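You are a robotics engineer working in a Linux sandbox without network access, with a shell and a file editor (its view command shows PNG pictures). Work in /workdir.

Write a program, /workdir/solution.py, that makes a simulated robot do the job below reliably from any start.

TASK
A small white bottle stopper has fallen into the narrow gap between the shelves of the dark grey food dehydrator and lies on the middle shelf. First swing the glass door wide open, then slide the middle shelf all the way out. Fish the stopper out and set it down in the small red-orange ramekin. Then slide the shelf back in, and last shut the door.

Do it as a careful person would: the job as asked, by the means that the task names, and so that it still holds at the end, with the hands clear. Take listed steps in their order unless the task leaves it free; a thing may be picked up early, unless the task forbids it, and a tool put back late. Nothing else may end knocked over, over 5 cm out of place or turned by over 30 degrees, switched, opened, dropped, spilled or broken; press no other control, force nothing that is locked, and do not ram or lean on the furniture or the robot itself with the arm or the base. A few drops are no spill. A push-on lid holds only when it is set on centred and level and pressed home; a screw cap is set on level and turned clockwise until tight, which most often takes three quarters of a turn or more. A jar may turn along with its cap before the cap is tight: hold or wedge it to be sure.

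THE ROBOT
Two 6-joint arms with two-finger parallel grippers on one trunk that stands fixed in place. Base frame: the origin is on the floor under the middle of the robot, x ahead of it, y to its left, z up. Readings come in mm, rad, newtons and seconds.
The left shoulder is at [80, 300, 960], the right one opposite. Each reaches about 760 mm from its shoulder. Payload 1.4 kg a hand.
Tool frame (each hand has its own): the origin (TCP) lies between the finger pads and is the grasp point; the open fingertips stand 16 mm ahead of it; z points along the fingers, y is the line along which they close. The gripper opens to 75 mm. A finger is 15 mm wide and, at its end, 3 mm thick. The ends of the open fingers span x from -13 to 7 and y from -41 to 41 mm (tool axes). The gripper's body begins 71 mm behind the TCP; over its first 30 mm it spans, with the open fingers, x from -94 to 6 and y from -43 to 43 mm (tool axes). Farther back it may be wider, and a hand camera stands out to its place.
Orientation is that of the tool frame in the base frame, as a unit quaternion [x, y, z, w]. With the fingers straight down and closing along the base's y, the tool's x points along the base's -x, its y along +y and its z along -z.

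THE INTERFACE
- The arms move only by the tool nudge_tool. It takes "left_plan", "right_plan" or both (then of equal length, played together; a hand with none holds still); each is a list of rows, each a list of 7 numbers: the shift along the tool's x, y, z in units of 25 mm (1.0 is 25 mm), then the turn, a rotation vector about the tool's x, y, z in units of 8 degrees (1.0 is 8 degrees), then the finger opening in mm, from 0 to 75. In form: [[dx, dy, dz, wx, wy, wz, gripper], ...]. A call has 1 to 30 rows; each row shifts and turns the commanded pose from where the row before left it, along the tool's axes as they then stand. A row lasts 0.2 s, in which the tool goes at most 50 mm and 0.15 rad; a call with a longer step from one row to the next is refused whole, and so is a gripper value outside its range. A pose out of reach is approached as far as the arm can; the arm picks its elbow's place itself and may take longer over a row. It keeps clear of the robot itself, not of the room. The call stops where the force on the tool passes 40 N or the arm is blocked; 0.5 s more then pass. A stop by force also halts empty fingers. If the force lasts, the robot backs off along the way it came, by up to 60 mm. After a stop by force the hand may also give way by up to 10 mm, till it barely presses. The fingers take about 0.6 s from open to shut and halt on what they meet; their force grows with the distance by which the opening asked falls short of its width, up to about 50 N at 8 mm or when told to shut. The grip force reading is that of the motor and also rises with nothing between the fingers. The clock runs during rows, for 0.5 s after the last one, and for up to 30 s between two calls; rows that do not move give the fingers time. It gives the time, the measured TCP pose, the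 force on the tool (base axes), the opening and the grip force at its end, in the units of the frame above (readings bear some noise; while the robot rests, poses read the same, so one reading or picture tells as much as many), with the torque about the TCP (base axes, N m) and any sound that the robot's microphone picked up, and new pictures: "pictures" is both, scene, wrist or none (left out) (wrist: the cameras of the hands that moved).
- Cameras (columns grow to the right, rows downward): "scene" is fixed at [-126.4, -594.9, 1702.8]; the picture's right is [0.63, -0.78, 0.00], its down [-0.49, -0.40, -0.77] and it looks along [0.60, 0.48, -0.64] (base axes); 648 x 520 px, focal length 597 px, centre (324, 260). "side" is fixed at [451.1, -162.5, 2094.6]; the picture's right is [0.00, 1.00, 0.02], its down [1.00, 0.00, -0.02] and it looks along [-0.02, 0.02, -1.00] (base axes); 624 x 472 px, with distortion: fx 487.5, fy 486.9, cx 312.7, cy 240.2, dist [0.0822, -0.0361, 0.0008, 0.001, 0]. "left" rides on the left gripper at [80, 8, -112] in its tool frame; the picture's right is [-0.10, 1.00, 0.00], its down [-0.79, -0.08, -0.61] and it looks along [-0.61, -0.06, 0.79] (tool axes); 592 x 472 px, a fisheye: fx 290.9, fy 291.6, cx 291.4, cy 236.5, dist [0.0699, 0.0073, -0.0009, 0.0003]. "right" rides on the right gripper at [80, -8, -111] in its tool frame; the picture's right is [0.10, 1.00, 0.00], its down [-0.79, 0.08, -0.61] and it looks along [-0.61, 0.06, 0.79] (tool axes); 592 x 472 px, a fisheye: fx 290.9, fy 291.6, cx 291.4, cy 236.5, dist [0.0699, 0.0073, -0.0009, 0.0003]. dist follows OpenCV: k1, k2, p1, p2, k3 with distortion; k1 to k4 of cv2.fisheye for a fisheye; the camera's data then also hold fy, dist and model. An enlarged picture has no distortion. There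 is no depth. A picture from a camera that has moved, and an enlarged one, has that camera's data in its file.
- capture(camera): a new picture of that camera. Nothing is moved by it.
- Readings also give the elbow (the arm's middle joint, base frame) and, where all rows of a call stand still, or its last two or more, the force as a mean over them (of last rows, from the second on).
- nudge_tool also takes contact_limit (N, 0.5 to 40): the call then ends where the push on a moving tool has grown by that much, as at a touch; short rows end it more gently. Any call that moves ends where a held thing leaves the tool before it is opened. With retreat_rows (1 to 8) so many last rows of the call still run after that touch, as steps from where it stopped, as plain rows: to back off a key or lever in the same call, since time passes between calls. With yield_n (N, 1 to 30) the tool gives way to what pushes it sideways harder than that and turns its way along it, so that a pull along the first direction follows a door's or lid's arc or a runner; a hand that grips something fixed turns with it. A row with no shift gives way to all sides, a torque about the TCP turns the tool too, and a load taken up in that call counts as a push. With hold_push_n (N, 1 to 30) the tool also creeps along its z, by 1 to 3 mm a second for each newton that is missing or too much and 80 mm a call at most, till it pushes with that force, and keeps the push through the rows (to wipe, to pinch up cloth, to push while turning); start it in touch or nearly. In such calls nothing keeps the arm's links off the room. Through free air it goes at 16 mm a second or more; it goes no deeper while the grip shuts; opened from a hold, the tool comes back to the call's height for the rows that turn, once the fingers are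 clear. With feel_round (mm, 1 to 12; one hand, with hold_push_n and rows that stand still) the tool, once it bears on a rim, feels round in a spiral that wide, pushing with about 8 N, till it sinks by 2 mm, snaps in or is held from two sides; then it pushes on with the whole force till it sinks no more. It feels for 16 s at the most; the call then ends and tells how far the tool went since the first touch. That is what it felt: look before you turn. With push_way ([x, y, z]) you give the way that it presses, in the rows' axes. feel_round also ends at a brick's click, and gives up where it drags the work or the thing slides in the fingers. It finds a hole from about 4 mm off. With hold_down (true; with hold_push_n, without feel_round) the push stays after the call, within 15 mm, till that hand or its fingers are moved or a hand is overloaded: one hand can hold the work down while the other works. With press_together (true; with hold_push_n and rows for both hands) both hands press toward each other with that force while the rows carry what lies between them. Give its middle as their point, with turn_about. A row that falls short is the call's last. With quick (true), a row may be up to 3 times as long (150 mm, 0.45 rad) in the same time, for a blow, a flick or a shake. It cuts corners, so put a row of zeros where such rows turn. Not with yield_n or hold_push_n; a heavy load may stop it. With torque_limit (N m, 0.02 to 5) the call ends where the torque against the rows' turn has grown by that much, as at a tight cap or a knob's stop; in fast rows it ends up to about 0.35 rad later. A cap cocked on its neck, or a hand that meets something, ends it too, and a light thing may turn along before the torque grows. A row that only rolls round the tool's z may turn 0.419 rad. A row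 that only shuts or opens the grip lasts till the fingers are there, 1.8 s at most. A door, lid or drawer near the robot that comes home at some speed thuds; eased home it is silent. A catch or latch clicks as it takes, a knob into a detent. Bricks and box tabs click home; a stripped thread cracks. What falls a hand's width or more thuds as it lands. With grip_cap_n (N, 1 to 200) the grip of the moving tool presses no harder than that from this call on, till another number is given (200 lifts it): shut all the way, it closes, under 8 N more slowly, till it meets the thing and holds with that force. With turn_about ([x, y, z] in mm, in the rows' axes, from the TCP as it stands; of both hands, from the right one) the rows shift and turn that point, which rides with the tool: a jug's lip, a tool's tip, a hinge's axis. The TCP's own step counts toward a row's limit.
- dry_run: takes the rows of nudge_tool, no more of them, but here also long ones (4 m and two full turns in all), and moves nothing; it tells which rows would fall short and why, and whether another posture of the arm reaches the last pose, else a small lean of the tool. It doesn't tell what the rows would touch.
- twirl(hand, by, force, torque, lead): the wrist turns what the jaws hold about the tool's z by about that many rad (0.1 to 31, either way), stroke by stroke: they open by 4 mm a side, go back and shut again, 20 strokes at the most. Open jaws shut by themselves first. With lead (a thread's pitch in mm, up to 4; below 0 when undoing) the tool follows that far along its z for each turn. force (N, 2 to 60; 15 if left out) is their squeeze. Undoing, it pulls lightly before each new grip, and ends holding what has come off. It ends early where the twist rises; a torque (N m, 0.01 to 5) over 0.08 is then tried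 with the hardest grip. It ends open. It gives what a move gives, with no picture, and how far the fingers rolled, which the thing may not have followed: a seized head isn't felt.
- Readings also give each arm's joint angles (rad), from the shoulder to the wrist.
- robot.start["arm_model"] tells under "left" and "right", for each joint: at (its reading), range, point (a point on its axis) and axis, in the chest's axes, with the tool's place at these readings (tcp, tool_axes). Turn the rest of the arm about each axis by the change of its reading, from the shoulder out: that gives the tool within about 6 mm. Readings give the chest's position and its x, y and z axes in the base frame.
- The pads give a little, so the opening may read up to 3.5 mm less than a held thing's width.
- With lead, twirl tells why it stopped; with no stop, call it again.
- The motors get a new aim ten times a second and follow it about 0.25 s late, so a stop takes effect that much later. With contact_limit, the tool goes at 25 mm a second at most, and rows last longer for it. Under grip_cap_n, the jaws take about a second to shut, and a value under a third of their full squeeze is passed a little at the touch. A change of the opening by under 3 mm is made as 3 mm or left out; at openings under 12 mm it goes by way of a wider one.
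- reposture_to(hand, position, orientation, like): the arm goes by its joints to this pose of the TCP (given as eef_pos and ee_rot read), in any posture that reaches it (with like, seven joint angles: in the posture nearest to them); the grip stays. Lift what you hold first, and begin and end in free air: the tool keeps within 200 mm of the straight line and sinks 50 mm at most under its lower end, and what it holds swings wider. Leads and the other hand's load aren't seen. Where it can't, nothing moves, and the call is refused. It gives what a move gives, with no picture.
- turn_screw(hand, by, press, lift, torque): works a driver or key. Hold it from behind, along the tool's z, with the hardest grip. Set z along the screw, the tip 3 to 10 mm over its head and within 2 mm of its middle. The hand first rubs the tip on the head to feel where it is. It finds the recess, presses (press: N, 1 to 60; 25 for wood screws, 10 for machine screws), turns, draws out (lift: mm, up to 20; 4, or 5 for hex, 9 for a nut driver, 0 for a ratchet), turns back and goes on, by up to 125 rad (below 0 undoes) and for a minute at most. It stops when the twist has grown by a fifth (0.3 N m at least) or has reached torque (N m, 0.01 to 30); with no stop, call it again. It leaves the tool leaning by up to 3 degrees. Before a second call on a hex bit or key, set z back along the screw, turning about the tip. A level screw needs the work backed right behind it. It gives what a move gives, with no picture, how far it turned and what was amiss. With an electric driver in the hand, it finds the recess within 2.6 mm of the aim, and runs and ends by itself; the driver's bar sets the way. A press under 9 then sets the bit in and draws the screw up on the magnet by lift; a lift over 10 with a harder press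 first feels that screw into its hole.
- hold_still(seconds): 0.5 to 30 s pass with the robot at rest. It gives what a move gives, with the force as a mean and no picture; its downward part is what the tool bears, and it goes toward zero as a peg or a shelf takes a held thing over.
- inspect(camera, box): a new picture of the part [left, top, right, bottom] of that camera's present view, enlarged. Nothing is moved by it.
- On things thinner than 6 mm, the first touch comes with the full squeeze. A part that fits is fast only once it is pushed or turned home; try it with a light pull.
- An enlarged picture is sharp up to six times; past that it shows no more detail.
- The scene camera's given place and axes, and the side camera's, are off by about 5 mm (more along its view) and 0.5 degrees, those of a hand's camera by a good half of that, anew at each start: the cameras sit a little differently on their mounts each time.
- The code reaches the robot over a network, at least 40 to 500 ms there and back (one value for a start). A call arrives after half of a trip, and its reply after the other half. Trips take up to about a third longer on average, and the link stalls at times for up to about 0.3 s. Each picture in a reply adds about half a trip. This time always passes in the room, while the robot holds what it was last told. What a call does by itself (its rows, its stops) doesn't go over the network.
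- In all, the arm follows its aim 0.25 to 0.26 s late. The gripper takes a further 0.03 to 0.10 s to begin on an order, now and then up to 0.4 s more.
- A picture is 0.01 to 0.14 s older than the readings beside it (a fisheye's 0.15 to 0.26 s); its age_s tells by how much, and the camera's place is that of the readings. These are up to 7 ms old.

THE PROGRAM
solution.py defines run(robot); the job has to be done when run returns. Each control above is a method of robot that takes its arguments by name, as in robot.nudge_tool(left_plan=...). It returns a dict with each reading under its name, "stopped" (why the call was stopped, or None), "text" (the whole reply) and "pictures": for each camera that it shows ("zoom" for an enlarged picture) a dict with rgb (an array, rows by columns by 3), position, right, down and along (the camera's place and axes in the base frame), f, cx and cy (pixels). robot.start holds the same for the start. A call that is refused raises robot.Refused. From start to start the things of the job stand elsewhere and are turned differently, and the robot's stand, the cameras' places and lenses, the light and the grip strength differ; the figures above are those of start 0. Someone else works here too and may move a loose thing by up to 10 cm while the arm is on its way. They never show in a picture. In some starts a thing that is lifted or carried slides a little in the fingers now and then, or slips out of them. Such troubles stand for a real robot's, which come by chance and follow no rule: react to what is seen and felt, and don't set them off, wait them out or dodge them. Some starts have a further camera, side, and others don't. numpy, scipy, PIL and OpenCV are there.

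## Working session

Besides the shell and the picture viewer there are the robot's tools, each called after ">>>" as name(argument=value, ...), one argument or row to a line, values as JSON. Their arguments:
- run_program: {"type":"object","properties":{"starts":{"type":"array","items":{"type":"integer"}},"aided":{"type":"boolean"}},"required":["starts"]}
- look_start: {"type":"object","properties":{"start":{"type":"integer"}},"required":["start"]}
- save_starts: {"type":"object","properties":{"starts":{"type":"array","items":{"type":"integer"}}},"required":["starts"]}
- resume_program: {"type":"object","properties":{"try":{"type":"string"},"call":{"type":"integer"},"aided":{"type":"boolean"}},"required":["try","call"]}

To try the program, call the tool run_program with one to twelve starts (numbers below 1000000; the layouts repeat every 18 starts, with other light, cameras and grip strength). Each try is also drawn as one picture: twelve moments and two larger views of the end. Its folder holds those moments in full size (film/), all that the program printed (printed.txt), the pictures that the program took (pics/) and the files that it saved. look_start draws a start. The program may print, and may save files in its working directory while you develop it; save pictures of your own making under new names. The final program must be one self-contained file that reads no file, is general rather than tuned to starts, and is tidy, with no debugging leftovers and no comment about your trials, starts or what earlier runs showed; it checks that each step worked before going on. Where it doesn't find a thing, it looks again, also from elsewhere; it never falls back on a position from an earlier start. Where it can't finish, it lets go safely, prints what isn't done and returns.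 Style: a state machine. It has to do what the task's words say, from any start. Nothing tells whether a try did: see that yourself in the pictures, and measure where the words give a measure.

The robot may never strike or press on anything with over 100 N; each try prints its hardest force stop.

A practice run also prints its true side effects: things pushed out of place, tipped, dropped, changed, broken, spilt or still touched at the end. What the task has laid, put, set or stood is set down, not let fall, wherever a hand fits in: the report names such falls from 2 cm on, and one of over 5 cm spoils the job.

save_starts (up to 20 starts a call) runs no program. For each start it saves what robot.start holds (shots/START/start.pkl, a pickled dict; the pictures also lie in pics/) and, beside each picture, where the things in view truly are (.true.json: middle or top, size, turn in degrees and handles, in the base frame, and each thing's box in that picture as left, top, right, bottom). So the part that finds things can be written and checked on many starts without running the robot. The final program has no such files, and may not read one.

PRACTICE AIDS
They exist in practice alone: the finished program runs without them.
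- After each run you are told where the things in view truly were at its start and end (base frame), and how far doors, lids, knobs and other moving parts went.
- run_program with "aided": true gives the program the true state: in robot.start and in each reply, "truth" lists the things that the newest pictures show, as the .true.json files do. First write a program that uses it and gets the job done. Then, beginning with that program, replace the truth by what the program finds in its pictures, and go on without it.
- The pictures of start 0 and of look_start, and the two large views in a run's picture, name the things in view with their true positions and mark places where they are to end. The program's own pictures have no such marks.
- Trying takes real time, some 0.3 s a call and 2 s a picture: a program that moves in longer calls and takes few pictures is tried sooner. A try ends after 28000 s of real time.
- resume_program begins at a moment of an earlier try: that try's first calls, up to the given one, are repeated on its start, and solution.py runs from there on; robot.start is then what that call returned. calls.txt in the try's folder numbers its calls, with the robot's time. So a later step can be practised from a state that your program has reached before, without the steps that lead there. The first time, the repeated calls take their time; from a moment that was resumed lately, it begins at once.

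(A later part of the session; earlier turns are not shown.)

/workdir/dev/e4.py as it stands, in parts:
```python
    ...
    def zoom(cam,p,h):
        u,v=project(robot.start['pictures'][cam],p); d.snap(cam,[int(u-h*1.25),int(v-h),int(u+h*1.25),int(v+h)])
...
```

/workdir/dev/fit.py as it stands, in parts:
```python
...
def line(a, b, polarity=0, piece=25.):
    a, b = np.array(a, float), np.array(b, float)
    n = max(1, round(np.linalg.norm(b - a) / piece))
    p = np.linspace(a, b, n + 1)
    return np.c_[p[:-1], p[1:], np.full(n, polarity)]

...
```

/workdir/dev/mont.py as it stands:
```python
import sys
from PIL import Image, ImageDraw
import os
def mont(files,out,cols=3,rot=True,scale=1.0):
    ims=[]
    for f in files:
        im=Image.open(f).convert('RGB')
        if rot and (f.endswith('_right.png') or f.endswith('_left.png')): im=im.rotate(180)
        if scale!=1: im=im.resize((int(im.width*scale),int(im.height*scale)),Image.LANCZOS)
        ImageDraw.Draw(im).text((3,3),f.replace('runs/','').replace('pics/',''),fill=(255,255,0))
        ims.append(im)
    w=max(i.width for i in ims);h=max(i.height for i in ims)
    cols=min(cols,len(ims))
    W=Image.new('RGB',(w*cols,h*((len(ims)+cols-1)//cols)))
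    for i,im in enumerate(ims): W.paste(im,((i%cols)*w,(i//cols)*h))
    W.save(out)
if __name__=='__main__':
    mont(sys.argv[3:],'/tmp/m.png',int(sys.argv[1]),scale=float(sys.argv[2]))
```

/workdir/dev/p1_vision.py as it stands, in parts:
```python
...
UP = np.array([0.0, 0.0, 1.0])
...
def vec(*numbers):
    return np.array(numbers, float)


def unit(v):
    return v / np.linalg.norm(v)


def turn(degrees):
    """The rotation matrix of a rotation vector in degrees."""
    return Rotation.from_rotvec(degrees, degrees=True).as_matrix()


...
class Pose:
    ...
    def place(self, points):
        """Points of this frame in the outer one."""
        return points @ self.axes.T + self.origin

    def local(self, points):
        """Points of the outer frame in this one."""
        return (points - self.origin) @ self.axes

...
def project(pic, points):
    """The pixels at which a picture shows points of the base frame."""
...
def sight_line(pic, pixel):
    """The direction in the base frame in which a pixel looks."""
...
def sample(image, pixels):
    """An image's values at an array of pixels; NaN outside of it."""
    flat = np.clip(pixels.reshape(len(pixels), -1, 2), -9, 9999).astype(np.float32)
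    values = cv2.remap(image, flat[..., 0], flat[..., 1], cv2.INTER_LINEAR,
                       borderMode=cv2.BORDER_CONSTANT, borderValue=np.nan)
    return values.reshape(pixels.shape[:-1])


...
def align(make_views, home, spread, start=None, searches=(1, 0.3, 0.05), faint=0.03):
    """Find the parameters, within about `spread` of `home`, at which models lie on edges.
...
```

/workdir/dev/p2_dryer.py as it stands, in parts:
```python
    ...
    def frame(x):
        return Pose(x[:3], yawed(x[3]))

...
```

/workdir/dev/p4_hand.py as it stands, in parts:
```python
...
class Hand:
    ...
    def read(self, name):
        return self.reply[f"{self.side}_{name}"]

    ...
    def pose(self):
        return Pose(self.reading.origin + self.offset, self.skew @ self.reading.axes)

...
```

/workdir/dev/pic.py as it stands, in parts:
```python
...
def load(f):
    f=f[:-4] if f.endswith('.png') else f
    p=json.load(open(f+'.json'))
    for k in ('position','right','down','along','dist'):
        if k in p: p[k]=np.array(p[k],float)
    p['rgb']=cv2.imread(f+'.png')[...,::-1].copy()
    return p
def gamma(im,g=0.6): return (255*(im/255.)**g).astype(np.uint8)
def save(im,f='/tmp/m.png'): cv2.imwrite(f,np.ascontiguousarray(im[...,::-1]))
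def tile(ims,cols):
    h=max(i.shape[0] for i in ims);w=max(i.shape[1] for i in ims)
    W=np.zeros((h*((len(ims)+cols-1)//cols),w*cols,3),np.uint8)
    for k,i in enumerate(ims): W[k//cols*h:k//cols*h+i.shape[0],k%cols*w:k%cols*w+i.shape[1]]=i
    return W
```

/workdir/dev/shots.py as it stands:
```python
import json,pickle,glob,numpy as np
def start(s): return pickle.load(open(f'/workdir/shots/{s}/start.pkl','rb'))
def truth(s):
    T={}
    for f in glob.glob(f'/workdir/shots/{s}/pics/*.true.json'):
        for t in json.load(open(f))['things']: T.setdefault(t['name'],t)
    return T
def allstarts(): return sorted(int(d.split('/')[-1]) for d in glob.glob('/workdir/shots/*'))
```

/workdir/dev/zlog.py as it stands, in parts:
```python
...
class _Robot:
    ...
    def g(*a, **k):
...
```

```bash
cd /workdir; cat dev/pic.py; ls runs/012_start4 runs/012_start4/pics; cat runs/012_start4/log.txt | cut -c1-260 | tail -70; python3 - <<'E'
import json
print(json.dumps(json.load(open('shots/0/pics/000_scene.true.json')))[:3500])
E
```

```text
import sys; sys.path.insert(0,'/workdir/dev')
from base import *
def load(f):
    f=f[:-4] if f.endswith('.png') else f
    p=json.load(open(f+'.json'))
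    for k in ('position','right','down','along','dist'):
        if k in p: p[k]=np.array(p[k],float)
    p['rgb']=cv2.imread(f+'.png')[...,::-1].copy()
    return p
def gamma(im,g=0.6): return (255*(im/255.)**g).astype(np.uint8)
def save(im,f='/tmp/m.png'): cv2.imwrite(f,np.ascontiguousarray(im[...,::-1]))
def tile(ims,cols):
    h=max(i.shape[0] for i in ims);w=max(i.shape[1] for i in ims)
    W=np.zeros((h*((len(ims)+cols-1)//cols),w*cols,3),np.uint8)
    for k,i in enumerate(ims): W[k//cols*h:k//cols*h+i.shape[0],k%cols*w:k%cols*w+i.shape[1]]=i
    return W
runs/012_start4:
001_camera_shift.pkl
002_camera_shift.pkl
002_find_dryer.pkl
006_fit_hand.pkl
009_fit_hand.pkl
017_fit_hand.pkl
022_fit_hand.pkl
025_fit_hand.pkl
028_fit_hand.pkl
041_fit_hand.pkl
044_fit_hand.pkl
047_fit_hand.pkl
056_fit_hand.pkl
calls.txt
film
film.png
log.txt
pics
printed.txt
solution.py

runs/012_start4/pics:
000_left.json
000_left.png
000_right.json
000_right.png
000_scene.json
000_scene.png
000_side.json
000_side.png
001_right.json
001_right.png
002_left.json
002_left.png
007_right.json
007_right.png
011_right.json
011_right.png
021_right.json
021_right.png
027_right.json
027_right.png
031_right.json
031_right.png
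034_right.json
034_right.png
050_right.json
050_right.png
054_right.json
054_right.png
057_right.json
057_right.png
068_right.json
068_right.png
073_zoom.json
073_zoom.png
077_right.json
077_right.png
080_right.json
080_right.png
081_zoom.json
081_zoom.png
085_right.json
085_right.png
088_right.json
088_right.png
092_right.json
092_right.png
095_right.json
095_right.png
099_right.json
099_right.png
      at [ 486.   -67.5 1029.6] lag [-4.2  2.5 -0.3] 
36 r 1 t 57.6 [472.7, -59.3, 1024.6] F [11.4, 2.4, 0.3] g 19.7 56.9 [110.0, 180.0, [517.0, -70.0, 1038.0], 0, [795.0, -441.0, 935.0]] 
      at [ 482.1  -67.6 1030. ] lag [-8.3  2.7 -0.7] 
37 r 1 t 58.3 [473.2, -59.1, 1024.2] F [-3.0, -1.5, 1.0] g 19.7 56.8 [110.0, 180.0, [517.0, -70.0, 1038.0], 0, [795.0, -441.0, 935.0]] 
      at [ 482.6  -67.4 1029.6] lag [-0.8  2.4 -0.3] 
38 r 1 t 59.5 [473.2, -59.2, 1024.3] F [-0.3, -1.3, 0.0] g 51.9 0.2 [110.0, 180.0, [517.0, -70.0, 1038.0], 0, [795.0, -441.0, 935.0]] 
      at [ 482.6  -67.5 1029.7] lag [-0.8  2.5 -0.4] 
39 r 4 t 60.9 [437.8, -71.4, 1020.4] F [2.8, 0.3, -1.5] g 51.9 0.0 [110.0, 180.0, [517.0, -70.0, 1038.0], 0, [795.0, -441.0, 935.0]] 
      at [ 447.2  -79.7 1025.8] lag [-2.5 -0.7  3.8] 
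41 capture {'camera': 'right'} [110.0, 180.0, [517.0, -70.0, 1038.0], 0, [795.0, -441.0, 935.0]]
    fit_hand (array([ -1.6,  12.4,   0.9,   0.4,   0.8,   0.5, 110. , 179.9]), 'q 0.59', 'sd', array([0.6, 0.7, 0.3, 0.1, 0.1, 0.2, 0.1, 2.4])) 0.2s
    bias [7.8 4.1 6.3] [-1.3 -2.2 -0.4]
42 r 18 t 66.5 [472.2, -109.6, 1107.7] F [-1.0, -0.1, -0.3] g 39.9 0.0 [110.0, 180.0, [517.0, -70.0, 1038.0], 0, [795.0, -441.0, 935.0]] 
      at [ 480.  -105.5 1114. ] lag [ 1.   1.3 -1. ] 
44 capture {'camera': 'right'} [110.0, 180.0, [517.0, -70.0, 1038.0], 0, [795.0, -441.0, 935.0]]
    fit_hand (array([  4.5,   0.2,   0.8,  -0.2,   0.1,  -0.6, 112.9, 177.5]), 'q 0.47', 'sd', array([0.7, 0.5, 0.4, 0.1, 0.1, 0.2, 0.4, 0.8])) 0.3s
    bias [12.3  4.3  7.2] [-1.6 -2.2 -1.1]
45 r 2 t 69.0 [484.3, -96.9, 1067.5] F [0.4, -1.0, 4.1] g 39.9 0.1 [110.0, 180.0, [517.0, -70.0, 1038.0], 0, [795.0, -441.0, 935.0]] 
      at [ 496.6  -92.6 1074.7] lag [ 0.7  1.6 -5.2] 
47 capture {'camera': 'right'} [110.0, 180.0, [517.0, -70.0, 1038.0], 0, [795.0, -441.0, 935.0]]
    fit_hand (array([  1.7,  -7.9,  -1.3,   0.1,  -0.3,   1.3, 110. , 178.9]), 'q 0.50', 'sd', array([0.6, 0.5, 0.3, 0.1, 0.1, 0.1, 0.1, 0.8])) 0.2s
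    bias [14.  -3.6  5.9] [-1.4 -2.4  0.3]
48 r 5 t 71.9 [507.5, -72.2, 1039.3] F [-5.1, -2.8, -2.0] g 39.9 0.0 [110.0, 180.0, [515.0, -68.0, 1038.0], 0, [795.0, -441.0, 935.0]] 
      at [ 521.5  -75.8 1045.2] lag [2.9 3.3 1.3] 
49 r 1 t 72.7 [511.6, -68.3, 1042.1] F [-5.4, -2.6, -2.5] g 39.9 0.1 [110.0, 180.0, [515.0, -68.0, 1038.0], 0, [795.0, -441.0, 935.0]] 
      at [ 525.6  -71.9 1048. ] lag [ 1.7  2.7 -0.2] 
50 r 1 t 73.5 [511.6, -67.2, 1042.3] F [-1.4, -1.8, -0.6] g 39.9 0.0 [110.0, 180.0, [515.0, -68.0, 1038.0], 0, [795.0, -441.0, 935.0]] 
      at [ 525.6  -70.8 1048.2] lag [ 0.5  1.  -1.9] 
51 r 1 t 74.3 [511.6, -67.7, 1041.0] F [1.9, 0.1, 1.2] g 39.9 0.1 [110.0, 180.0, [515.0, -67.0, 1038.0], 0, [795.0, -441.0, 935.0]] 
      at [ 525.6  -71.3 1046.9] lag [-0.6 -0.2 -2.3] 
52 r 1 t 75.1 [510.7, -68.7, 1037.4] F [2.8, 1.9, 1.3] g 39.9 0.1 [110.0, 180.0, [514.0, -66.0, 1038.0], 0, [795.0, -441.0, 935.0]] 
      at [ 524.7  -72.3 1043.3] lag [-0.9 -0.4  0.8] 
53 r 1 t 75.8 [510.7, -68.8, 1037.4] F [0.7, -0.1, -1.0] g 39.9 0.1 [110.0, 180.0, [514.0, -66.0, 1038.0], 0, [795.0, -441.0, 935.0]] 
      at [ 524.7  -72.4 1043.3] lag [-1.2 -0.5  4. ] 
54 r 1 t 76.6 [509.8, -69.0, 1036.7] F [-1.5, -0.6, -2.6] g 39.9 0.1 [110.0, 180.0, [514.0, -66.0, 1038.0], 0, [795.0, -441.0, 935.0]] 
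      at [ 523.8  -72.6 1042.6] lag [-0.6 -0.4  7.9] 
56 capture {'camera': 'right'} [110.0, 180.0, [514.0, -66.0, 1038.0], 0, [795.0, -441.0, 935.0]]
    fit_hand (array([ -2.1,   2.8,  -1.4,  -0. ,  -0.1,   1.2, 110. , 180.3]), 'q 0.53', 'sd', array([0.4, 0.4, 0.1, 0.1, 0.1, 0.1, 0.1, 0.7])) 0.1s
    bias [11.9 -0.8  4.5] [-1.5 -2.6  1.4]
57 r 1 t 78.8 [511.4, -70.5, 1044.4] F [-6.2, -2.0, -4.0] g 39.9 0.1 [110.0, 180.0, [514.0, -66.0, 1038.0], 0, [795.0, -441.0, 935.0]] 
      at [ 523.3  -71.3 1048.9] lag [ 0.5 -1.6  5.3] 
58 r 1 t 79.5 [512.5, -72.2, 1045.2] F [2.8, 1.8, 0.7] g 39.9 0.1 [110.0, 180.0, [514.0, -66.0, 1038.0], 0, [795.0, -441.0, 935.0]] 
      at [ 524.4  -73.  1049.7] lag [ 0.5 -1.2  2.2] 
59 r 1 t 80.3 [512.9, -72.0, 1045.1] F [2.7, 2.5, 2.9] g 39.9 0.1 [110.0, 180.0, [514.0, -66.0, 1038.0], 0, [795.0, -441.0, 935.0]] 
      at [ 524.8  -72.8 1049.6] lag [ 0.  -0.9 -0.9] 
60 r 1 t 81.1 [512.5, -72.4, 1041.3] F [3.6, 1.6, 2.0] g 39.9 0.0 [110.0, 180.0, [514.0, -66.0, 1038.0], 0, [795.0, -441.0, 935.0]] 
      at [ 524.4  -73.2 1045.8] lag [-0.  -0.2 -0.2] 
61 inspect {'camera': 'right', 'box': [220, 170, 380, 300]} [110.0, 180.0, [514.0, -66.0, 1038.0], 0, [795.0, -441.0, 935.0]]
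62 r 1 t 82.8 [512.6, -71.9, 1039.7] F [2.8, 1.1, 1.4] g 29.2 16.5 [110.0, 180.0, [513.0, -65.0, 1038.0], 0, [795.0, -441.0, 935.0]] 
      at [ 524.5  -72.7 1044.2] lag [-0.1 -0.7  1.4] 
64 capture {'camera': 'right'} [110.0, 180.0, [513.0, -65.0, 1038.0], 0, [795.0, -441.0, 935.0]]
65 r 6 t 85.8 [510.8, -72.9, 1093.1] F [-5.7, -2.2, -4.4] g 29.2 16.6 [110.0, 180.0, [511.0, -66.0, 1092.0], 1, [795.0, -441.0, 935.0]] 
      at [ 522.7  -73.7 1097.6] lag [ 1.7  0.3 -2. ] 
67 capture {'camera': 'right'} [110.0, 180.0, [511.0, -66.0, 1092.0], 1, [795.0, -441.0, 935.0]]
68 inspect {'camera': 'right', 'box': [220, 170, 380, 300]} [110.0, 180.0, [511.0, -66.0, 1092.0], 1, [795.0, -441.0, 935.0]]
69 r 14 t 90.5 [634.6, -407.9, 1040.5] F [-12.1, 1.6, -3.8] g 29.2 16.4 [110.0, 180.0, [635.0, -407.0, 1040.0], 1, [795.0, -441.0, 935.0]] 
      at [ 646.5 -408.7 1045. ] lag [ 1.3 -3.3 -2. ] 
71 capture {'camera': 'right'} [110.0, 180.0, [636.0, -407.0, 1040.0], 1, [795.0, -441.0, 935.0]]
72 r 3 t 92.9 [712.0, -423.7, 1005.4] F [-0.2, -1.4, 0.8] g 29.2 16.6 [110.0, 180.0, [713.0, -424.0, 1005.0], 8, [795.0, -441.0, 935.0]] 
      at [ 723.9 -424.5 1009.9] lag [ 2.4 -3.  -1.9] 
74 capture {'camera': 'right'} [110.0, 180.0, [713.0, -424.0, 1005.0], 8, [795.0, -441.0, 935.0]]
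75 r 4 t 95.5 [768.8, -436.3, 994.1] F [-3.8, 0.1, -0.1] g 29.2 16.0 [110.0, 180.0, [771.0, -436.0, 1003.0], 19, [795.0, -441.0, 935.0]] 
      at [ 780.7 -437.1  998.6] lag [ 2.5 -1.6 -0.6] 
77 capture {'camera': 'right'} [110.0, 180.0, [771.0, -436.0, 1002.0], 19, [795.0, -441.0, 935.0]]
78 r 1 t 97.5 [771.9, -437.7, 993.1] F [-7.8, 1.8, 0.1] g 29.2 16.9 [110.0, 180.0, [772.0, -436.0, 994.0], 19, [795.0, -441.0, 935.0]] 
      at [ 783.8 -438.5  997.6] lag [ 0.2 -1.7 -7.4] 
80 capture {'camera': 'right'} [110.0, 180.0, [772.0, -436.0, 994.0], 19, [795.0, -441.0, 935.0]]
81 r 6 t 100.5 [772.0, -435.9, 979.6] F [9.3, -1.5, -0.6] g 29.2 16.5 [110.0, 180.0, [773.0, -432.0, 979.0], 38, [795.0, -441.0, 935.0]] 
      at [ 783.9 -436.7  984.1] lag [-0.7 -2.  13.9] 
83 capture {'camera': 'right'} [110.0, 180.0, [773.0, -433.0, 979.0], 38, [795.0, -441.0, 935.0]]
{"time_s": 0.0, "things": [{"name": "dehydrator door", "centre": [586.0, -24.0, 1034.0], "handles": [[556.0, -140.0, 1034.0]], "moves": "turns", "axis": [0.0, 0.0, -1.0], "pivot": [587.0, 128.0, 914.0], "now": 0.0, "shut_open": [0.0, 110.0], "box": [261, 151, 392, 302]}, {"name": "middle drying tray", "centre": [711.0, -20.0, 1024.0], "handles": [[598.0, -20.0, 1032.0]], "moves": "slides", "axis": [-1.0, 0.0, 0.0], "now": 0.0, "shut_open": [0.0, 180.0], "box": [274, 172, 391, 256]}, {"name": "bottle stopper", "centre": [647.0, -20.0, 1038.0], "size": [32.0, 32.0, 24.0], "yaw": 90.0, "tilt": 0, "foot_top_z": [1026.0, 1050.0], "box": [333, 204, 349, 220]}, {"name": "ramekin", "centre": [761.0, -391.0, 935.0], "size": [90.0, 88.0, 43.0], "yaw": 144.0, "tilt": 0, "foot_top_z": [914.0, 957.0], "box": [512, 277, 563, 318]}, {"name": "apple ring", "centre": [506.0, -326.0, 928.0], "size": [68.0, 68.0, 8.0], "yaw": -90.0, "tilt":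 0, "foot_top_z": [924.0, 932.0], "box": [413, 352, 455, 387]}, {"name": "apple ring", "centre": [506.0, -254.0, 928.0], "size": [68.0, 68.0, 8.0], "yaw": -90.0, "tilt": 0, "foot_top_z": [924.0, 932.0], "box": [394, 347, 418, 365]}, {"name": "blue fruit board", "centre": [542.0, -290.0, 919.0], "size": [170.0, 170.0, 10.0], "yaw": -90.0, "tilt": 0, "foot_top_z": [914.0, 924.0], "box": [391, 302, 492, 406]}, {"name": "apple ring", "centre": [578.0, -326.0, 928.0], "size": [68.0, 68.0, 8.0], "yaw": -90.0, "tilt": 0, "foot_top_z": [924.0, 932.0], "box": [435, 328, 475, 360]}, {"name": "apple ring", "centre": [578.0, -254.0, 928.0], "size": [68.0, 68.0, 8.0], "yaw": -90.0, "tilt": 0, "foot_top_z": [924.0, 932.0], "box": [409, 310, 439, 341]}, {"name": "linen chest top drawer", "centre": [607.0, 296.0, 768.0], "handles": [[387.0, 296.0, 788.0]], "moves": "slides", "axis": [-1.0, 0.0, 0.0], "now": 0.0, "shut_open": [0.0, 400.0], "box": [86, 228, 255, 357]}, {"name": "bowl cabinet drawer", "centre": [608.0, -221.0, 769.0], "handles": [[387.0, -221.0, 788.0]], "moves": "slides", "axis": [-1.0, 0.0, 0.0], "now": 0.0, "shut_open": [0.0, 400.0], "box": [255, 353, 476, 520]}, {"name": "popcorn bowl", "centre": [642.0, 310.0, 960.0], "size": [210.0, 205.0, 91.0], "yaw": -90.0, "tilt": 0, "foot_top_z": [914.0, 1005.0], "box": [175, 148, 265, 217]}, {"name": "smoothie glass", "centre": [480.0, 630.0, 979.0], "size": [72.0, 70.0, 130.0], "yaw": 90.0, "tilt": 0, "foot_top_z": [914.0, 1044.0], "box": [56, 131, 93, 162]}, {"name": "linen chest second drawer", "centre": [607.0, 296.0, 603.0], "handles": [[387.0, 296.0, 622.0]], "moves": "slides", "axis": [-1.0, 0.0, 0.0], "now": -0.0, "shut_open": [0.0, 400.0], "box": [103, 278, 211, 380]}, {"name": "strawberry", "centre": [-19.0, -594.0, 934.0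], "size": [30.0, 36.0, 30.0], "yaw": 46.0, "tilt": 54, "foot_top_z": [907.0, 961.0]}]}
```

View /workdir/start0/pics/000_scene.png

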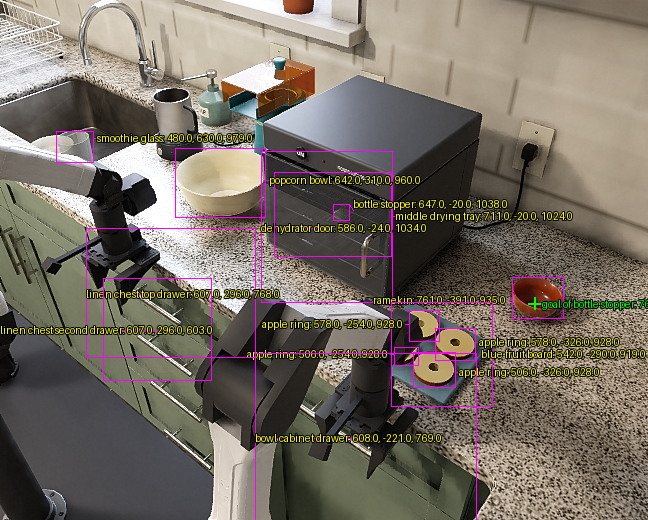

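```bash
cd /workdir; P=runs/012_start4/pics; python3 dev/mont.py 3 0.85 $P/054_right.png $P/057_right.png $P/068_right.png $P/080_right.png $P/085_right.png $P/088_right.png
```

```text
(no output)
```

View /tmp/m.png

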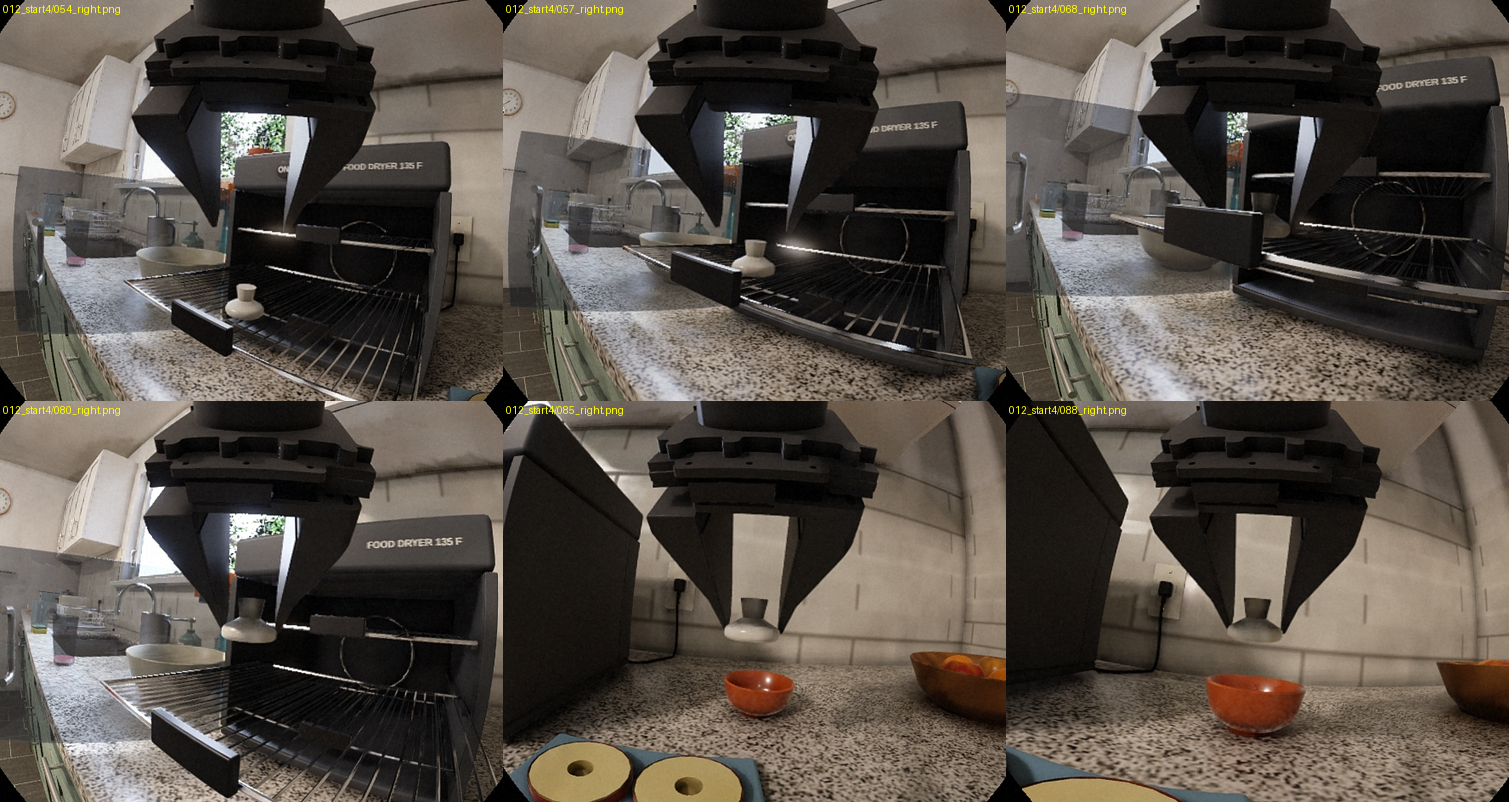

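```bash
cd /workdir; ls runs/014_start0/pics; cat dev/e6.py; cat runs/014_start0/log.txt | cut -c1-200 | tail -12; python3 - <<'E'
exec(open('/workdir/dev/dbg.py').read())
import glob
f=sorted(glob.glob('runs/014_start0/pics/*zoom.png'))[-1]
p=load(f); print(p['rgb'].shape,{k:v for k,v in p.items() if k!='rgb'})
a=gamma(p['rgb'],.7)[::-1,::-1]
b=gamma(load('runs/012_start4/pics/099_right.png')['rgb'],.7)[::-1,::-1]
c=gamma(load('runs/012_start4/pics/095_right.png')['rgb'],.7)[::-1,::-1]
save(tile([a,b,c],3))
E
```

```text
086_zoom.json
086_zoom.png
def run(robot):
    R=Hand(robot,'right'); R.asked_opening=0
    robot.inspect(camera='right',box=[220,110,380,270])
    hd=-7.6
    for pitch in (15,20,25,30,35):
        for roll in (0,):
            lo,hi=600,800
            for i in range(7):
                m=(lo+hi)/2
                p=Pose(vec(80,-300,965)+yawed(hd)@[m,0,0],tool_axes(hd,pitch,roll))
                t=robot.dry_run(right_plan=rows_between(R.aim,p,0,30))['text']
                if 'short' in t and 'would fall short' in t: hi=m; last=t
                else: lo=m; good=t
            print(pitch,lo)
    print(last[:600]);print(good[:300])
    for pitch,m in ((30,670),(30,685),(30,700),(25,700),(25,715),(20,715),(20,730)):
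        p=Pose(vec(80,-300,1010)+yawed(hd)@[m,0,0],tool_axes(hd,pitch))
        ok=R.move(p); q=R.reading
        print(pitch,m,ok,np.hypot(*(q.origin[:2]-[80,-300])).round(1),q.origin[2],np.degrees(np.arcsin(-q.axes[2,2])).round(1),R.read('joint angles'),[l for l in R.reply['text'].split('\n') if 'reach' in l])
38 r 1 t 132.6 [735.2, -387.2, 999.3] F [-0.5, 0.5, -1.7] g 14.8 18.1  ['right hand out of reach, approached as far as the arm can: row 1 (row 1: the arm is stretched; short by 22.0 mm and 0.035 rad)'
      at [ 735.2 -387.2  999.3] lag [0. 0. 0.] STOP
39 r 2 t 133.7 [739.1, -387.9, 997.1] F [0.5, 1.1, -3.0] g 14.8 18.6  ['right hand out of reach, approached as far as the arm can: row 1 (row 1: the arm is stretched; short by 20.0 mm and 0.0 rad)']
      at [ 739.1 -387.9  997.1] lag [0. 0. 0.] STOP
40 r 2 t 135.0 [739.5, -388.1, 997.0] F [-0.7, 0.3, -2.6] g 14.8 18.6  ['right hand out of reach, approached as far as the arm can: row 1 (row 1: the arm is stretched; short by 17.0 mm and 0.035 rad)'
      at [ 739.5 -388.1  997. ] lag [0. 0. 0.] STOP
41 r 2 t 136.1 [740.7, -387.0, 995.7] F [0.9, -0.1, -1.5] g 14.8 18.0  ['right hand out of reach, approached as far as the arm can: row 1 (row 1: the arm is stretched; short by 24.0 mm and 0.035 rad)'
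      at [ 740.7 -387.   995.7] lag [0. 0. 0.] STOP
42 r 2 t 137.2 [742.8, -389.2, 981.1] F [-1.5, 0.6, -4.4] g 14.8 18.5  ['right hand out of reach, approached as far as the arm can: row 1 (row 1: the arm is stretched; short by 18.0 mm and 0.052 rad)'
      at [ 742.8 -389.2  981.1] lag [0. 0. 0.] STOP
43 r 3 t 138.3 [748.3, -389.6, 1006.1] F [-1.8, 0.8, -3.3] g 14.8 18.9  ['right hand out of reach, approached as far as the arm can: row 1 (row 1: the arm is stretched; short by 19.0 mm and 0.052 rad)
      at [ 748.3 -389.6 1006.1] lag [0. 0. 0.] STOP
(592, 592, 3) {'position': array([ 553.9, -359.2,  994. ]), 'right': array([ 0.1,  1. , -0. ]), 'down': array([-0.2,  0.1,  1. ]), 'along': array([ 1. , -0.1,  0.2]), 'f': 1000.8, 'cx': 262.7, 'cy': 471.3, 'age_s': 0.17}
```

View /tmp/m.png

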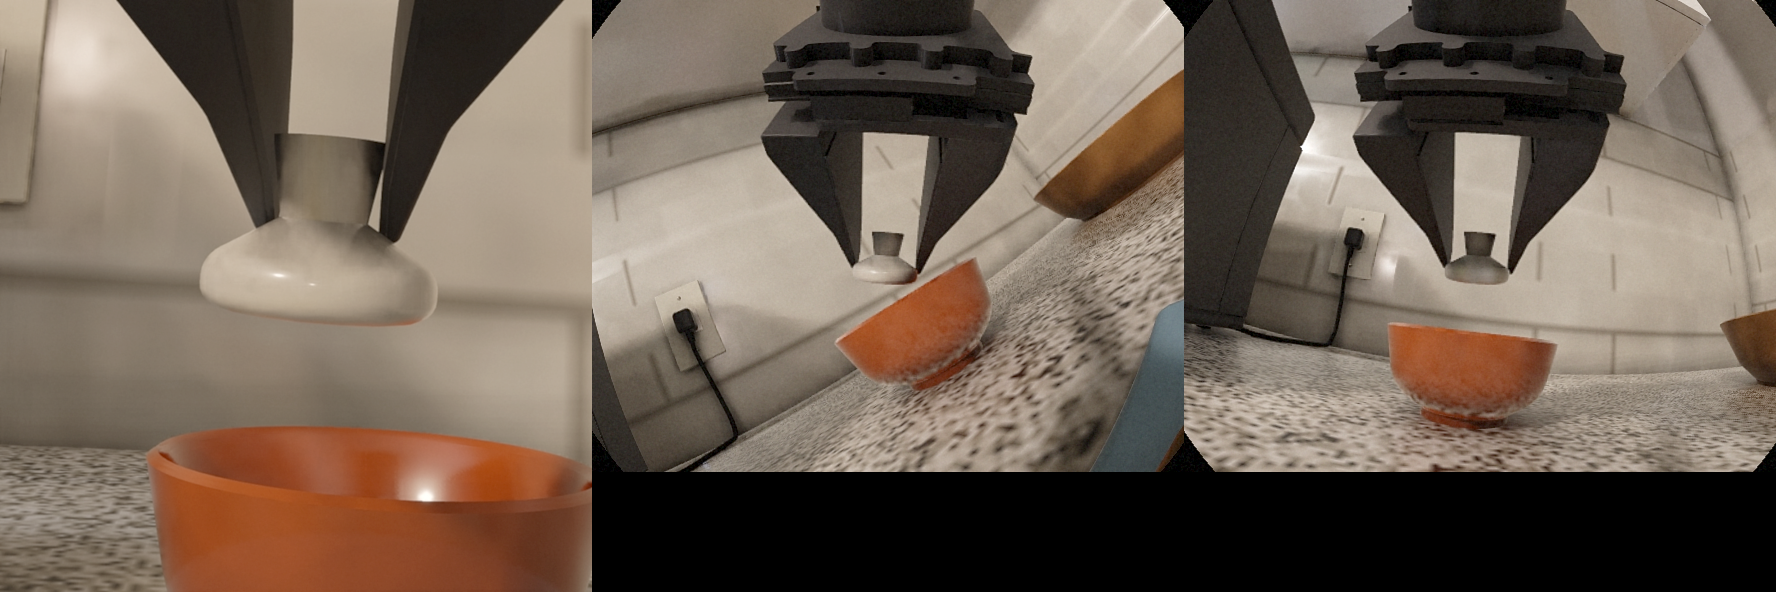

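```bash
cd /workdir; python3 - <<'E'
exec(open('/workdir/dev/dbg.py').read())
p=load('runs/012_start4/pics/095_right.png')
# pixels in upside-down display -> rim ends
W,H=592,472
f=lambda x,y:(W-1-(x-1184),H-1-y)
a,b=sight_line(p,f(1389,324)),sight_line(p,f(1557,342))
c=unit(a+b); half=np.arccos(a@c); dist=45/np.sin(half)
print(dist)
u=unit(b-a); v=np.cross(u,c); v=v if v[2]>0 else -v
k=8
X,Z=np.meshgrid(np.arange(-52,52,1/k),np.arange(8,-52,-1/k))
P=p['position']+c*dist+X[...,None]*u+Z[...,None]*v
uv=project(p,P).astype(np.float32)
im=cv2.remap(gamma(p['rgb'],.7),uv[...,0],uv[...,1],cv2.INTER_CUBIC)
for x in range(-50,51,10): cv2.line(im,((x+52)*k,0),((x+52)*k,999),(0,255,255),1)
for z in range(0,-51,-10): cv2.line(im,(0,(8-z)*k),(999,(8-z)*k),(0,255,255),1)
prof=np.array([(22,0),(21.5,5),(30,9),(36.5,14),(40.8,21),(43.2,30),(45,42),(44.5,43)],float)
for r,z in prof:
  for ang in np.radians(np.arange(0,360,5)):
    q=vec(r*np.cos(ang),z-43,r*np.sin(ang)); s=dist/(dist+q[2])
    cv2.circle(im,(int((q[0]*s+52)*k),int((8-q[1]*s)*k)),1,(0,0,255),-1)
save(im)
E
```

```text
162.31483437686862
```

View /tmp/m.png

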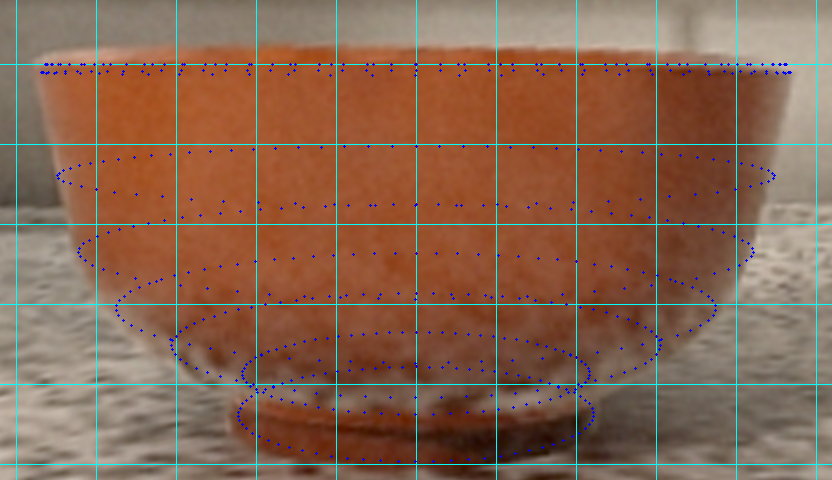

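```bash
cd /workdir; cat > dev/p3_things.py <<'E'
# ------------------------------------------------------------------ the stopper and the ramekin
# Both are round. Each is given as convex parts, and each part as (radius, height) pairs.

STOPPER = (vec((13, 0), (15.3, 1.5), (16, 4), (15.3, 6.5), (12, 9.5), (7.5, 12.7)),
           vec((6.2, 13.3), (8, 24)))
RAMEKIN = (vec((21, 5), (31, 9), (38, 14), (41.5, 21), (43.3, 30), (45, 42), (44.5, 43)),
           vec((23, 0), (23, 5)))


def circle(count):
    angles = np.arange(count) * 2 * np.pi / count
    return np.c_[np.cos(angles), np.sin(angles)]


def surface(profile):
    return np.concatenate([np.c_[r * circle(48), np.full(48, z)] for r, z in profile])


def across(sights):
    """The level and the upward direction at right angles to lines of sight."""
    level = np.cross(sights, UP + 1e-6)
    axes = np.stack([level, np.cross(level, sights)], -2)
    return axes / np.linalg.norm(axes, axis=-1, keepdims=True)


def outline(parts, pose, eye, piece, bright):
    """The edge model of a round thing's outline as seen from `eye`."""
    def flat(points):
        rays = (points - eye) / np.linalg.norm(points - eye, axis=-1, keepdims=True)
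        return np.float32(1000 * rays @ across(pose.origin - eye).T)

    skins = [pose.place(surface(part)) for part in parts]
    rims = [skin[cv2.convexHull(flat(skin), returnPoints=False).ravel()] for skin in skins]
    pieces = []
    for rim, other in zip(rims, rims[::-1]):
        loop = np.r_[rim, rim[:1]]
        way = np.r_[0, np.cumsum(np.linalg.norm(np.diff(flat(loop), axis=0), axis=1) + 1e-6)]
        stops = np.linspace(0, way[-1], int(way[-1] * np.linalg.norm(rim[0] - eye) / 1000 / piece) + 1)
        points = np.array([np.interp(stops, way, column) for column in loop.T]).T
        pieces += [(a, b, rim.mean(0) if bright else a) for a, b in zip(points, points[1:])
                   if cv2.pointPolygonTest(flat(other), flat((a + b) / 2).tolist(), True) < -2]
    return np.array(pieces)


def fit_round(pic, image, parts, pose, spread, piece, bright):
    """The pose of a round thing near a guess, and how well its outline fits there."""
    def moved(x):
        return Pose(pose.origin + x[:3], turn(x[3:]) @ pose.axes)

    def views(x):
        pieces = moved(x).local(outline(parts, moved(x), pic["position"], piece, bright))
        return [(pic, image, lambda x: moved(x).place(pieces))]

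    fit = align(views, np.zeros(6), spread, searches=(1, 0.3, 0.1))
    return moved(fit.x), fit


def blobs(pic, image, centres, radius, half_height, count):
    """The centres at which a flattened ball would cover most brightly what is dim around it."""
    sights = centres - pic["position"]
    rise = abs(sights[:, 2]) / np.linalg.norm(sights, axis=1)
    axes = across(sights)
    axes[:, 0] *= radius
    axes[:, 1] *= np.hypot(radius * rise, half_height * np.sqrt(1 - rise ** 2))[:, None]
    inner, outer = (np.sort(sample(image, project(pic, centres[:, None] + ring @ axes)))
                    for ring in (np.r_[0.35 * circle(8), 0.7 * circle(16)], 1.35 * circle(24)))
    merit = np.nan_to_num(inner[:, 3:12].mean(1) - outer[:, 3:15].mean(1) + 0 * inner[:, 16], nan=-9)
    found = []
    for _ in range(count):
        best = merit.argmax()
        found.append((centres[best], merit[best]))
        merit[np.linalg.norm(centres - centres[best], axis=1) < 1.2 * radius] = -9
    return found


def grid(frame, low, high, height, step):
    """Points over a rectangle of a frame."""
    xs, ys = (np.arange(a, b, step) for a, b in zip(low, high))
    return frame.place(vec(*itertools.product(xs, ys, [height])))


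def colours(pic):
    """The logarithms of red, green and blue."""
    light = np.log(cv2.GaussianBlur(pic["rgb"].astype(np.float32), (0, 0), 0.7) + 10)
    return np.moveaxis(np.where(np.atleast_3d(pic.get("hidden", False)), np.float32("nan"), light), 2, 0)


def redness(pic):
    red, green, _ = colours(pic)
    return red - green


def whiteness(pic):
    red, green, blue = colours(pic)
    tint = red - blue
    return green - 2 * np.maximum(abs(tint - np.nanmedian(tint)) - 0.15, 0)
E
cat > /tmp/r.py <<'E'
exec(open('/workdir/dev/dbg.py').read())
W=Pose(vec(0,0,914),np.eye(3))
C=grid(W,(300,-900),(1000,700),24,8)
rows=[]
for s in range(0,96):
    st=start(s); T=truth(s)
    k=np.array(T['ramekin']['centre']) if 'ramekin' in T else None
    for c,p in st['pictures'].items():
        if c not in('scene','side'): continue
        p={q:(np.array(v) if isinstance(v,list) else v) for q,v in p.items()}
        b=blobs(p,redness(p),C,44,20,3)
        d=[np.linalg.norm((x-k)[:2]) if k is not None else -1 for x,m in b]
        rows.append((s,c,d[0],b[0][1],b[1][1]))
        if d[0]>20 or d[0]<0 or b[0][1]-b[1][1]<.2: print(s,c,np.round(d),[round(float(m),2) for x,m in b],b[0][0],k)
a=np.array([r[2:] for r in rows]); g=(a[:,0]<20)&(a[:,0]>=0)
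print(len(a),g.sum(),np.percentile(a[g,1],[0,5,50,100]).round(2).tolist(),np.percentile(a[g,2],[0,5,50,100]).round(2).tolist())
E
time python3 /tmp/r.py
```

```text
1 scene [929.  16. 940.] [0.74, 0.7, 0.54] [940. 492. 938.] [ 785. -424.  935.]
2 scene [ 32. 694. 776.] [0.63, 0.33, 0.28] [ 828. -308.  938.] [ 796. -313.  935.]
3 scene [ 33. 662. 745.] [0.69, 0.32, 0.24] [ 788. -292.  938.] [ 767. -318.  935.]
4 scene [ 21. 849. 276.] [0.7, 0.49, 0.3] [ 796. -420.  938.] [ 795. -441.  935.]
5 scene [ 21. 752. 611.] [0.63, 0.41, 0.28] [ 844. -308.  938.] [ 823. -312.  935.]
5 side [ 28. 611. 271.] [0.61, 0.25, 0.19] [ 820. -340.  938.] [ 823. -312.  935.]
6 scene [851.  18. 983.] [0.75, 0.56, 0.22] [980. 548. 938.] [ 762. -275.  935.]
6 side [ 13. 458. 583.] [0.55, 0.39, 0.33] [ 772. -284.  938.] [ 762. -275.  935.]
7 scene [ 29. 882. 742.] [0.7, 0.34, 0.31] [ 740. -308.  938.] [ 718. -327.  935.]
8 scene [ 12. 979. 282.] [0.69, 0.55, 0.21] [ 796. -372.  938.] [ 785. -376.  935.]
9 scene [829.  24. 816.] [0.72, 0.59, 0.29] [948. 532. 938.] [ 793. -282.  935.]
10 scene [ 22. 930. 286.] [0.72, 0.35, 0.21] [ 812. -348.  938.] [ 791. -356.  935.]
10 side [ 13. 729. 673.] [0.64, 0.57, 0.32] [ 804. -356.  938.] [ 791. -356.  935.]
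11 scene [983.  25. 981.] [0.76, 0.74, 0.24] [996. 548. 938.] [ 785. -412.  935.]
12 scene [983.  19. 282.] [0.72, 0.72, 0.22] [988. 572. 938.] [ 788. -390.  935.]
13 scene [ 13. 820. 277.] [0.65, 0.48, 0.35] [ 828. -396.  938.] [ 815. -399.  935.]
14 scene [ 22. 850. 687.] [0.66, 0.57, 0.29] [ 724. -292.  938.] [ 725. -314.  935.]
17 scene [ 29. 793. 698.] [0.65, 0.37, 0.32] [ 772. -516.  938.] [ 743. -518.  935.]
17 side [  8. 691. 255.] [0.65, 0.46, 0.18] [ 748. -524.  938.] [ 743. -518.  935.]
18 scene [ 25. 576. 684.] [0.46, 0.4, 0.32] [ 748. -412.  938.] [ 761. -391.  935.]
19 scene [  6. 956. 820.] [0.76, 0.61, 0.22] [ 780. -420.  938.] [ 785. -424.  935.]
20 scene [ 892.   15. 1023.] [0.74, 0.59, 0.15] [996. 556. 938.] [ 796. -313.  935.]
20 side [ 19. 392. 285.] [0.28, 0.19, 0.14] [ 796. -332.  938.] [ 796. -313.  935.]
21 scene [ 23. 824. 742.] [0.7, 0.3, 0.22] [ 788. -308.  938.] [ 767. -318.  935.]
23 scene [ 13. 822. 774.] [0.61, 0.58, 0.23] [ 828. -300.  938.] [ 823. -312.  935.]
23 side [ 28. 263. 219.] [0.69, 0.17, 0.13] [ 820. -340.  938.] [ 823. -312.  935.]
26 scene [963.  12. 282.] [0.71, 0.7, 0.21] [996. 564. 938.] [ 785. -376.  935.]
26 side [ 23. 732. 676.] [0.64, 0.38, 0.32] [ 796. -396.  938.] [ 785. -376.  935.]
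27 scene [800.  15. 655.] [0.63, 0.59, 0.27] [996. 492. 938.] [ 793. -282.  935.]
32 scene [  7. 957. 217.] [0.73, 0.65, 0.19] [ 732. -316.  938.] [ 725. -314.  935.]
33 scene [615. 568.  22.] [0.51, 0.48, 0.46] [860. 196. 938.] [ 739. -407.  935.]
34 scene [ 20. 882. 769.] [0.79, 0.33, 0.2] [ 836. -404.  938.] [ 816. -400.  935.]
34 side [ 46. 603. 704.] [0.76, 0.48, 0.4] [ 844. -436.  938.] [ 816. -400.  935.]
35 scene [ 28. 840. 862.] [0.65, 0.58, 0.38] [ 764. -500.  938.] [ 743. -518.  935.]
36 side [ 39. 600. 700.] [0.41, 0.4, 0.38] [ 772. -428.  938.] [ 761. -391.  935.]
37 scene [ 16. 988. 259.] [0.73, 0.69, 0.29] [ 796. -412.  938.] [ 785. -424.  935.]
38 scene [876.   5. 288.] [0.75, 0.57, 0.19] [956. 548. 938.] [ 796. -313.  935.]
38 side [ 21. 284. 232.] [0.61, 0.19, 0.15] [ 804. -332.  938.] [ 796. -313.  935.]
39 scene [ 23. 210.  30.] [0.64, 0.19, 0.16] [ 788. -308.  938.] [ 767. -318.  935.]
40 scene [ 10. 931. 921.] [0.7, 0.59, 0.52] [ 804. -436.  938.] [ 795. -441.  935.]
41 scene [  6. 839. 830.] [0.6, 0.56, 0.45] [ 828. -308.  938.] [ 823. -312.  935.]
41 side [ 31.  22. 901.] [0.64, 0.28, 0.22] [ 852. -300.  938.] [ 823. -312.  935.]
44 scene [ 20. 686. 243.] [0.69, 0.27, 0.19] [ 788. -396.  938.] [ 785. -376.  935.]
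45 scene [750.  13. 719.] [0.72, 0.57, 0.28] [948. 452. 938.] [ 793. -282.  935.]
45 side [ 11. 641. 460.] [0.53, 0.43, 0.28] [ 804. -284.  938.] [ 793. -282.  935.]
46 scene [955.  15. 277.] [0.76, 0.66, 0.22] [980. 580. 938.] [ 791. -356.  935.]
47 side [603. 712. 370.] [0.47, 0.42, 0.34] [900. 180. 938.] [ 785. -412.  935.]
48 scene [  6. 967. 294.] [0.7, 0.55, 0.19] [ 788. -396.  938.] [ 788. -390.  935.]
49 scene [  37. 1003.  270.] [0.67, 0.61, 0.2] [ 828. -364.  938.] [ 815. -399.  935.]
50 scene [854.  16. 800.] [0.88, 0.67, 0.21] [956. 508. 938.] [ 725. -314.  935.]
52 scene [ 20. 902. 228.] [0.74, 0.3, 0.2] [ 836. -404.  938.] [ 816. -400.  935.]
52 side [ 23. 605. 711.] [0.68, 0.48, 0.41] [ 836. -412.  938.] [ 816. -400.  935.]
53 scene [923.  14. 886.] [0.77, 0.69, 0.24] [956. 380. 938.] [ 743. -518.  935.]
55 scene [ 21. 331. 733.] [0.51, 0.43, 0.34] [ 780. -444.  938.] [ 785. -424.  935.]
56 scene [822.   5. 758.] [0.65, 0.58, 0.26] [996. 484. 938.] [ 796. -313.  935.]
57 scene [  4. 755. 216.] [0.64, 0.62, 0.24] [ 764. -316.  938.] [ 767. -318.  935.]
59 scene [ 24. 849. 787.] [0.66, 0.37, 0.31] [ 844. -300.  938.] [ 823. -312.  935.]
59 side [ 24. 216. 278.] [0.64, 0.19, 0.13] [ 836. -332.  938.] [ 823. -312.  935.]
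61 scene [863.  14. 210.] [0.76, 0.68, 0.2] [964. 500. 938.] [ 718. -327.  935.]
62 scene [924.  30. 869.] [0.81, 0.67, 0.22] [956. 532. 938.] [ 785. -376.  935.]
63 side [ 15. 673. 678.] [0.65, 0.47, 0.32] [ 804. -292.  938.] [ 793. -282.  935.]
64 scene [ 33. 880. 826.] [0.69, 0.64, 0.28] [ 820. -340.  938.] [ 791. -356.  935.]
65 scene [  16.  991. 1121.] [0.76, 0.69, 0.23] [ 788. -396.  938.] [ 785. -412.  935.]
67 scene [ 24.  30. 262.] [0.75, 0.15, 0.14] [ 836. -388.  938.] [ 815. -399.  935.]
68 scene [ 34. 792. 814.] [0.7, 0.3, 0.27] [ 756. -300.  938.] [ 725. -314.  935.]
70 scene [ 30. 213. 163.] [0.72, 0.22, 0.12] [ 844. -388.  938.] [ 816. -400.  935.]
70 side [ 28. 620.  28.] [0.71, 0.33, 0.31] [ 836. -420.  938.] [ 816. -400.  935.]
71 scene [962.  18. 995.] [0.79, 0.66, 0.4] [916. 428. 938.] [ 743. -518.  935.]
72 scene [  11. 1003.  262.] [0.73, 0.64, 0.22] [ 764. -380.  938.] [ 761. -391.  935.]
73 scene [937.  16. 940.] [0.71, 0.69, 0.57] [940. 500. 938.] [ 785. -424.  935.]
74 scene [ 22. 288. 224.] [0.63, 0.24, 0.11] [ 804. -292.  938.] [ 796. -313.  935.]
76 scene [  3. 853. 713.] [0.69, 0.65, 0.25] [ 796. -444.  938.] [ 795. -441.  935.]
77 scene [844.  24. 708.] [0.8, 0.58, 0.22] [988. 516. 938.] [ 823. -312.  935.]
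78 scene [820.  23. 810.] [0.79, 0.59, 0.41] [948. 524. 938.] [ 762. -275.  935.]
81 scene [766.  11. 800.] [0.65, 0.6, 0.27] [948. 468. 938.] [ 793. -282.  935.]
81 side [ 32. 270. 223.] [0.45, 0.19, 0.16] [ 812. -308.  938.] [ 793. -282.  935.]
82 scene [ 17. 883. 287.] [0.66, 0.61, 0.16] [ 796. -340.  938.] [ 791. -356.  935.]
83 scene [  5. 952. 908.] [0.75, 0.73, 0.33] [ 780. -412.  938.] [ 785. -412.  935.]
84 scene [ 20. 881. 284.] [0.76, 0.73, 0.35] [ 796. -372.  938.] [ 788. -390.  935.]
85 scene [ 24. 941. 254.] [0.68, 0.67, 0.21] [ 836. -388.  938.] [ 815. -399.  935.]
88 scene [ 20.  34. 223.] [0.74, 0.29, 0.19] [ 836. -396.  938.] [ 816. -400.  935.]
89 scene [ 16. 801. 698.] [0.64, 0.46, 0.3] [ 756. -508.  938.] [ 743. -518.  935.]
90 scene [ 29. 968. 246.] [0.77, 0.55, 0.23] [ 788. -380.  938.] [ 761. -391.  935.]
91 scene [ 16. 954. 811.] [0.72, 0.62, 0.19] [ 796. -412.  938.] [ 785. -424.  935.]
92 scene [777.  21. 773.] [0.65, 0.58, 0.52] [876. 460. 938.] [ 796. -313.  935.]
92 side [ 28. 284. 213.] [0.57, 0.19, 0.16] [ 804. -340.  938.] [ 796. -313.  935.]
94 scene [ 21. 876. 718.] [0.66, 0.54, 0.27] [ 796. -420.  938.] [ 795. -441.  935.]
95 scene [ 35.  19. 251.] [0.64, 0.16, 0.16] [ 852. -292.  938.] [ 823. -312.  935.]
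189 125 [0.28, 0.6, 0.72, 0.84] [0.13, 0.16, 0.31, 0.73]
real	0m23.161s
user	0m16.355s
sys	0m5.279s
```

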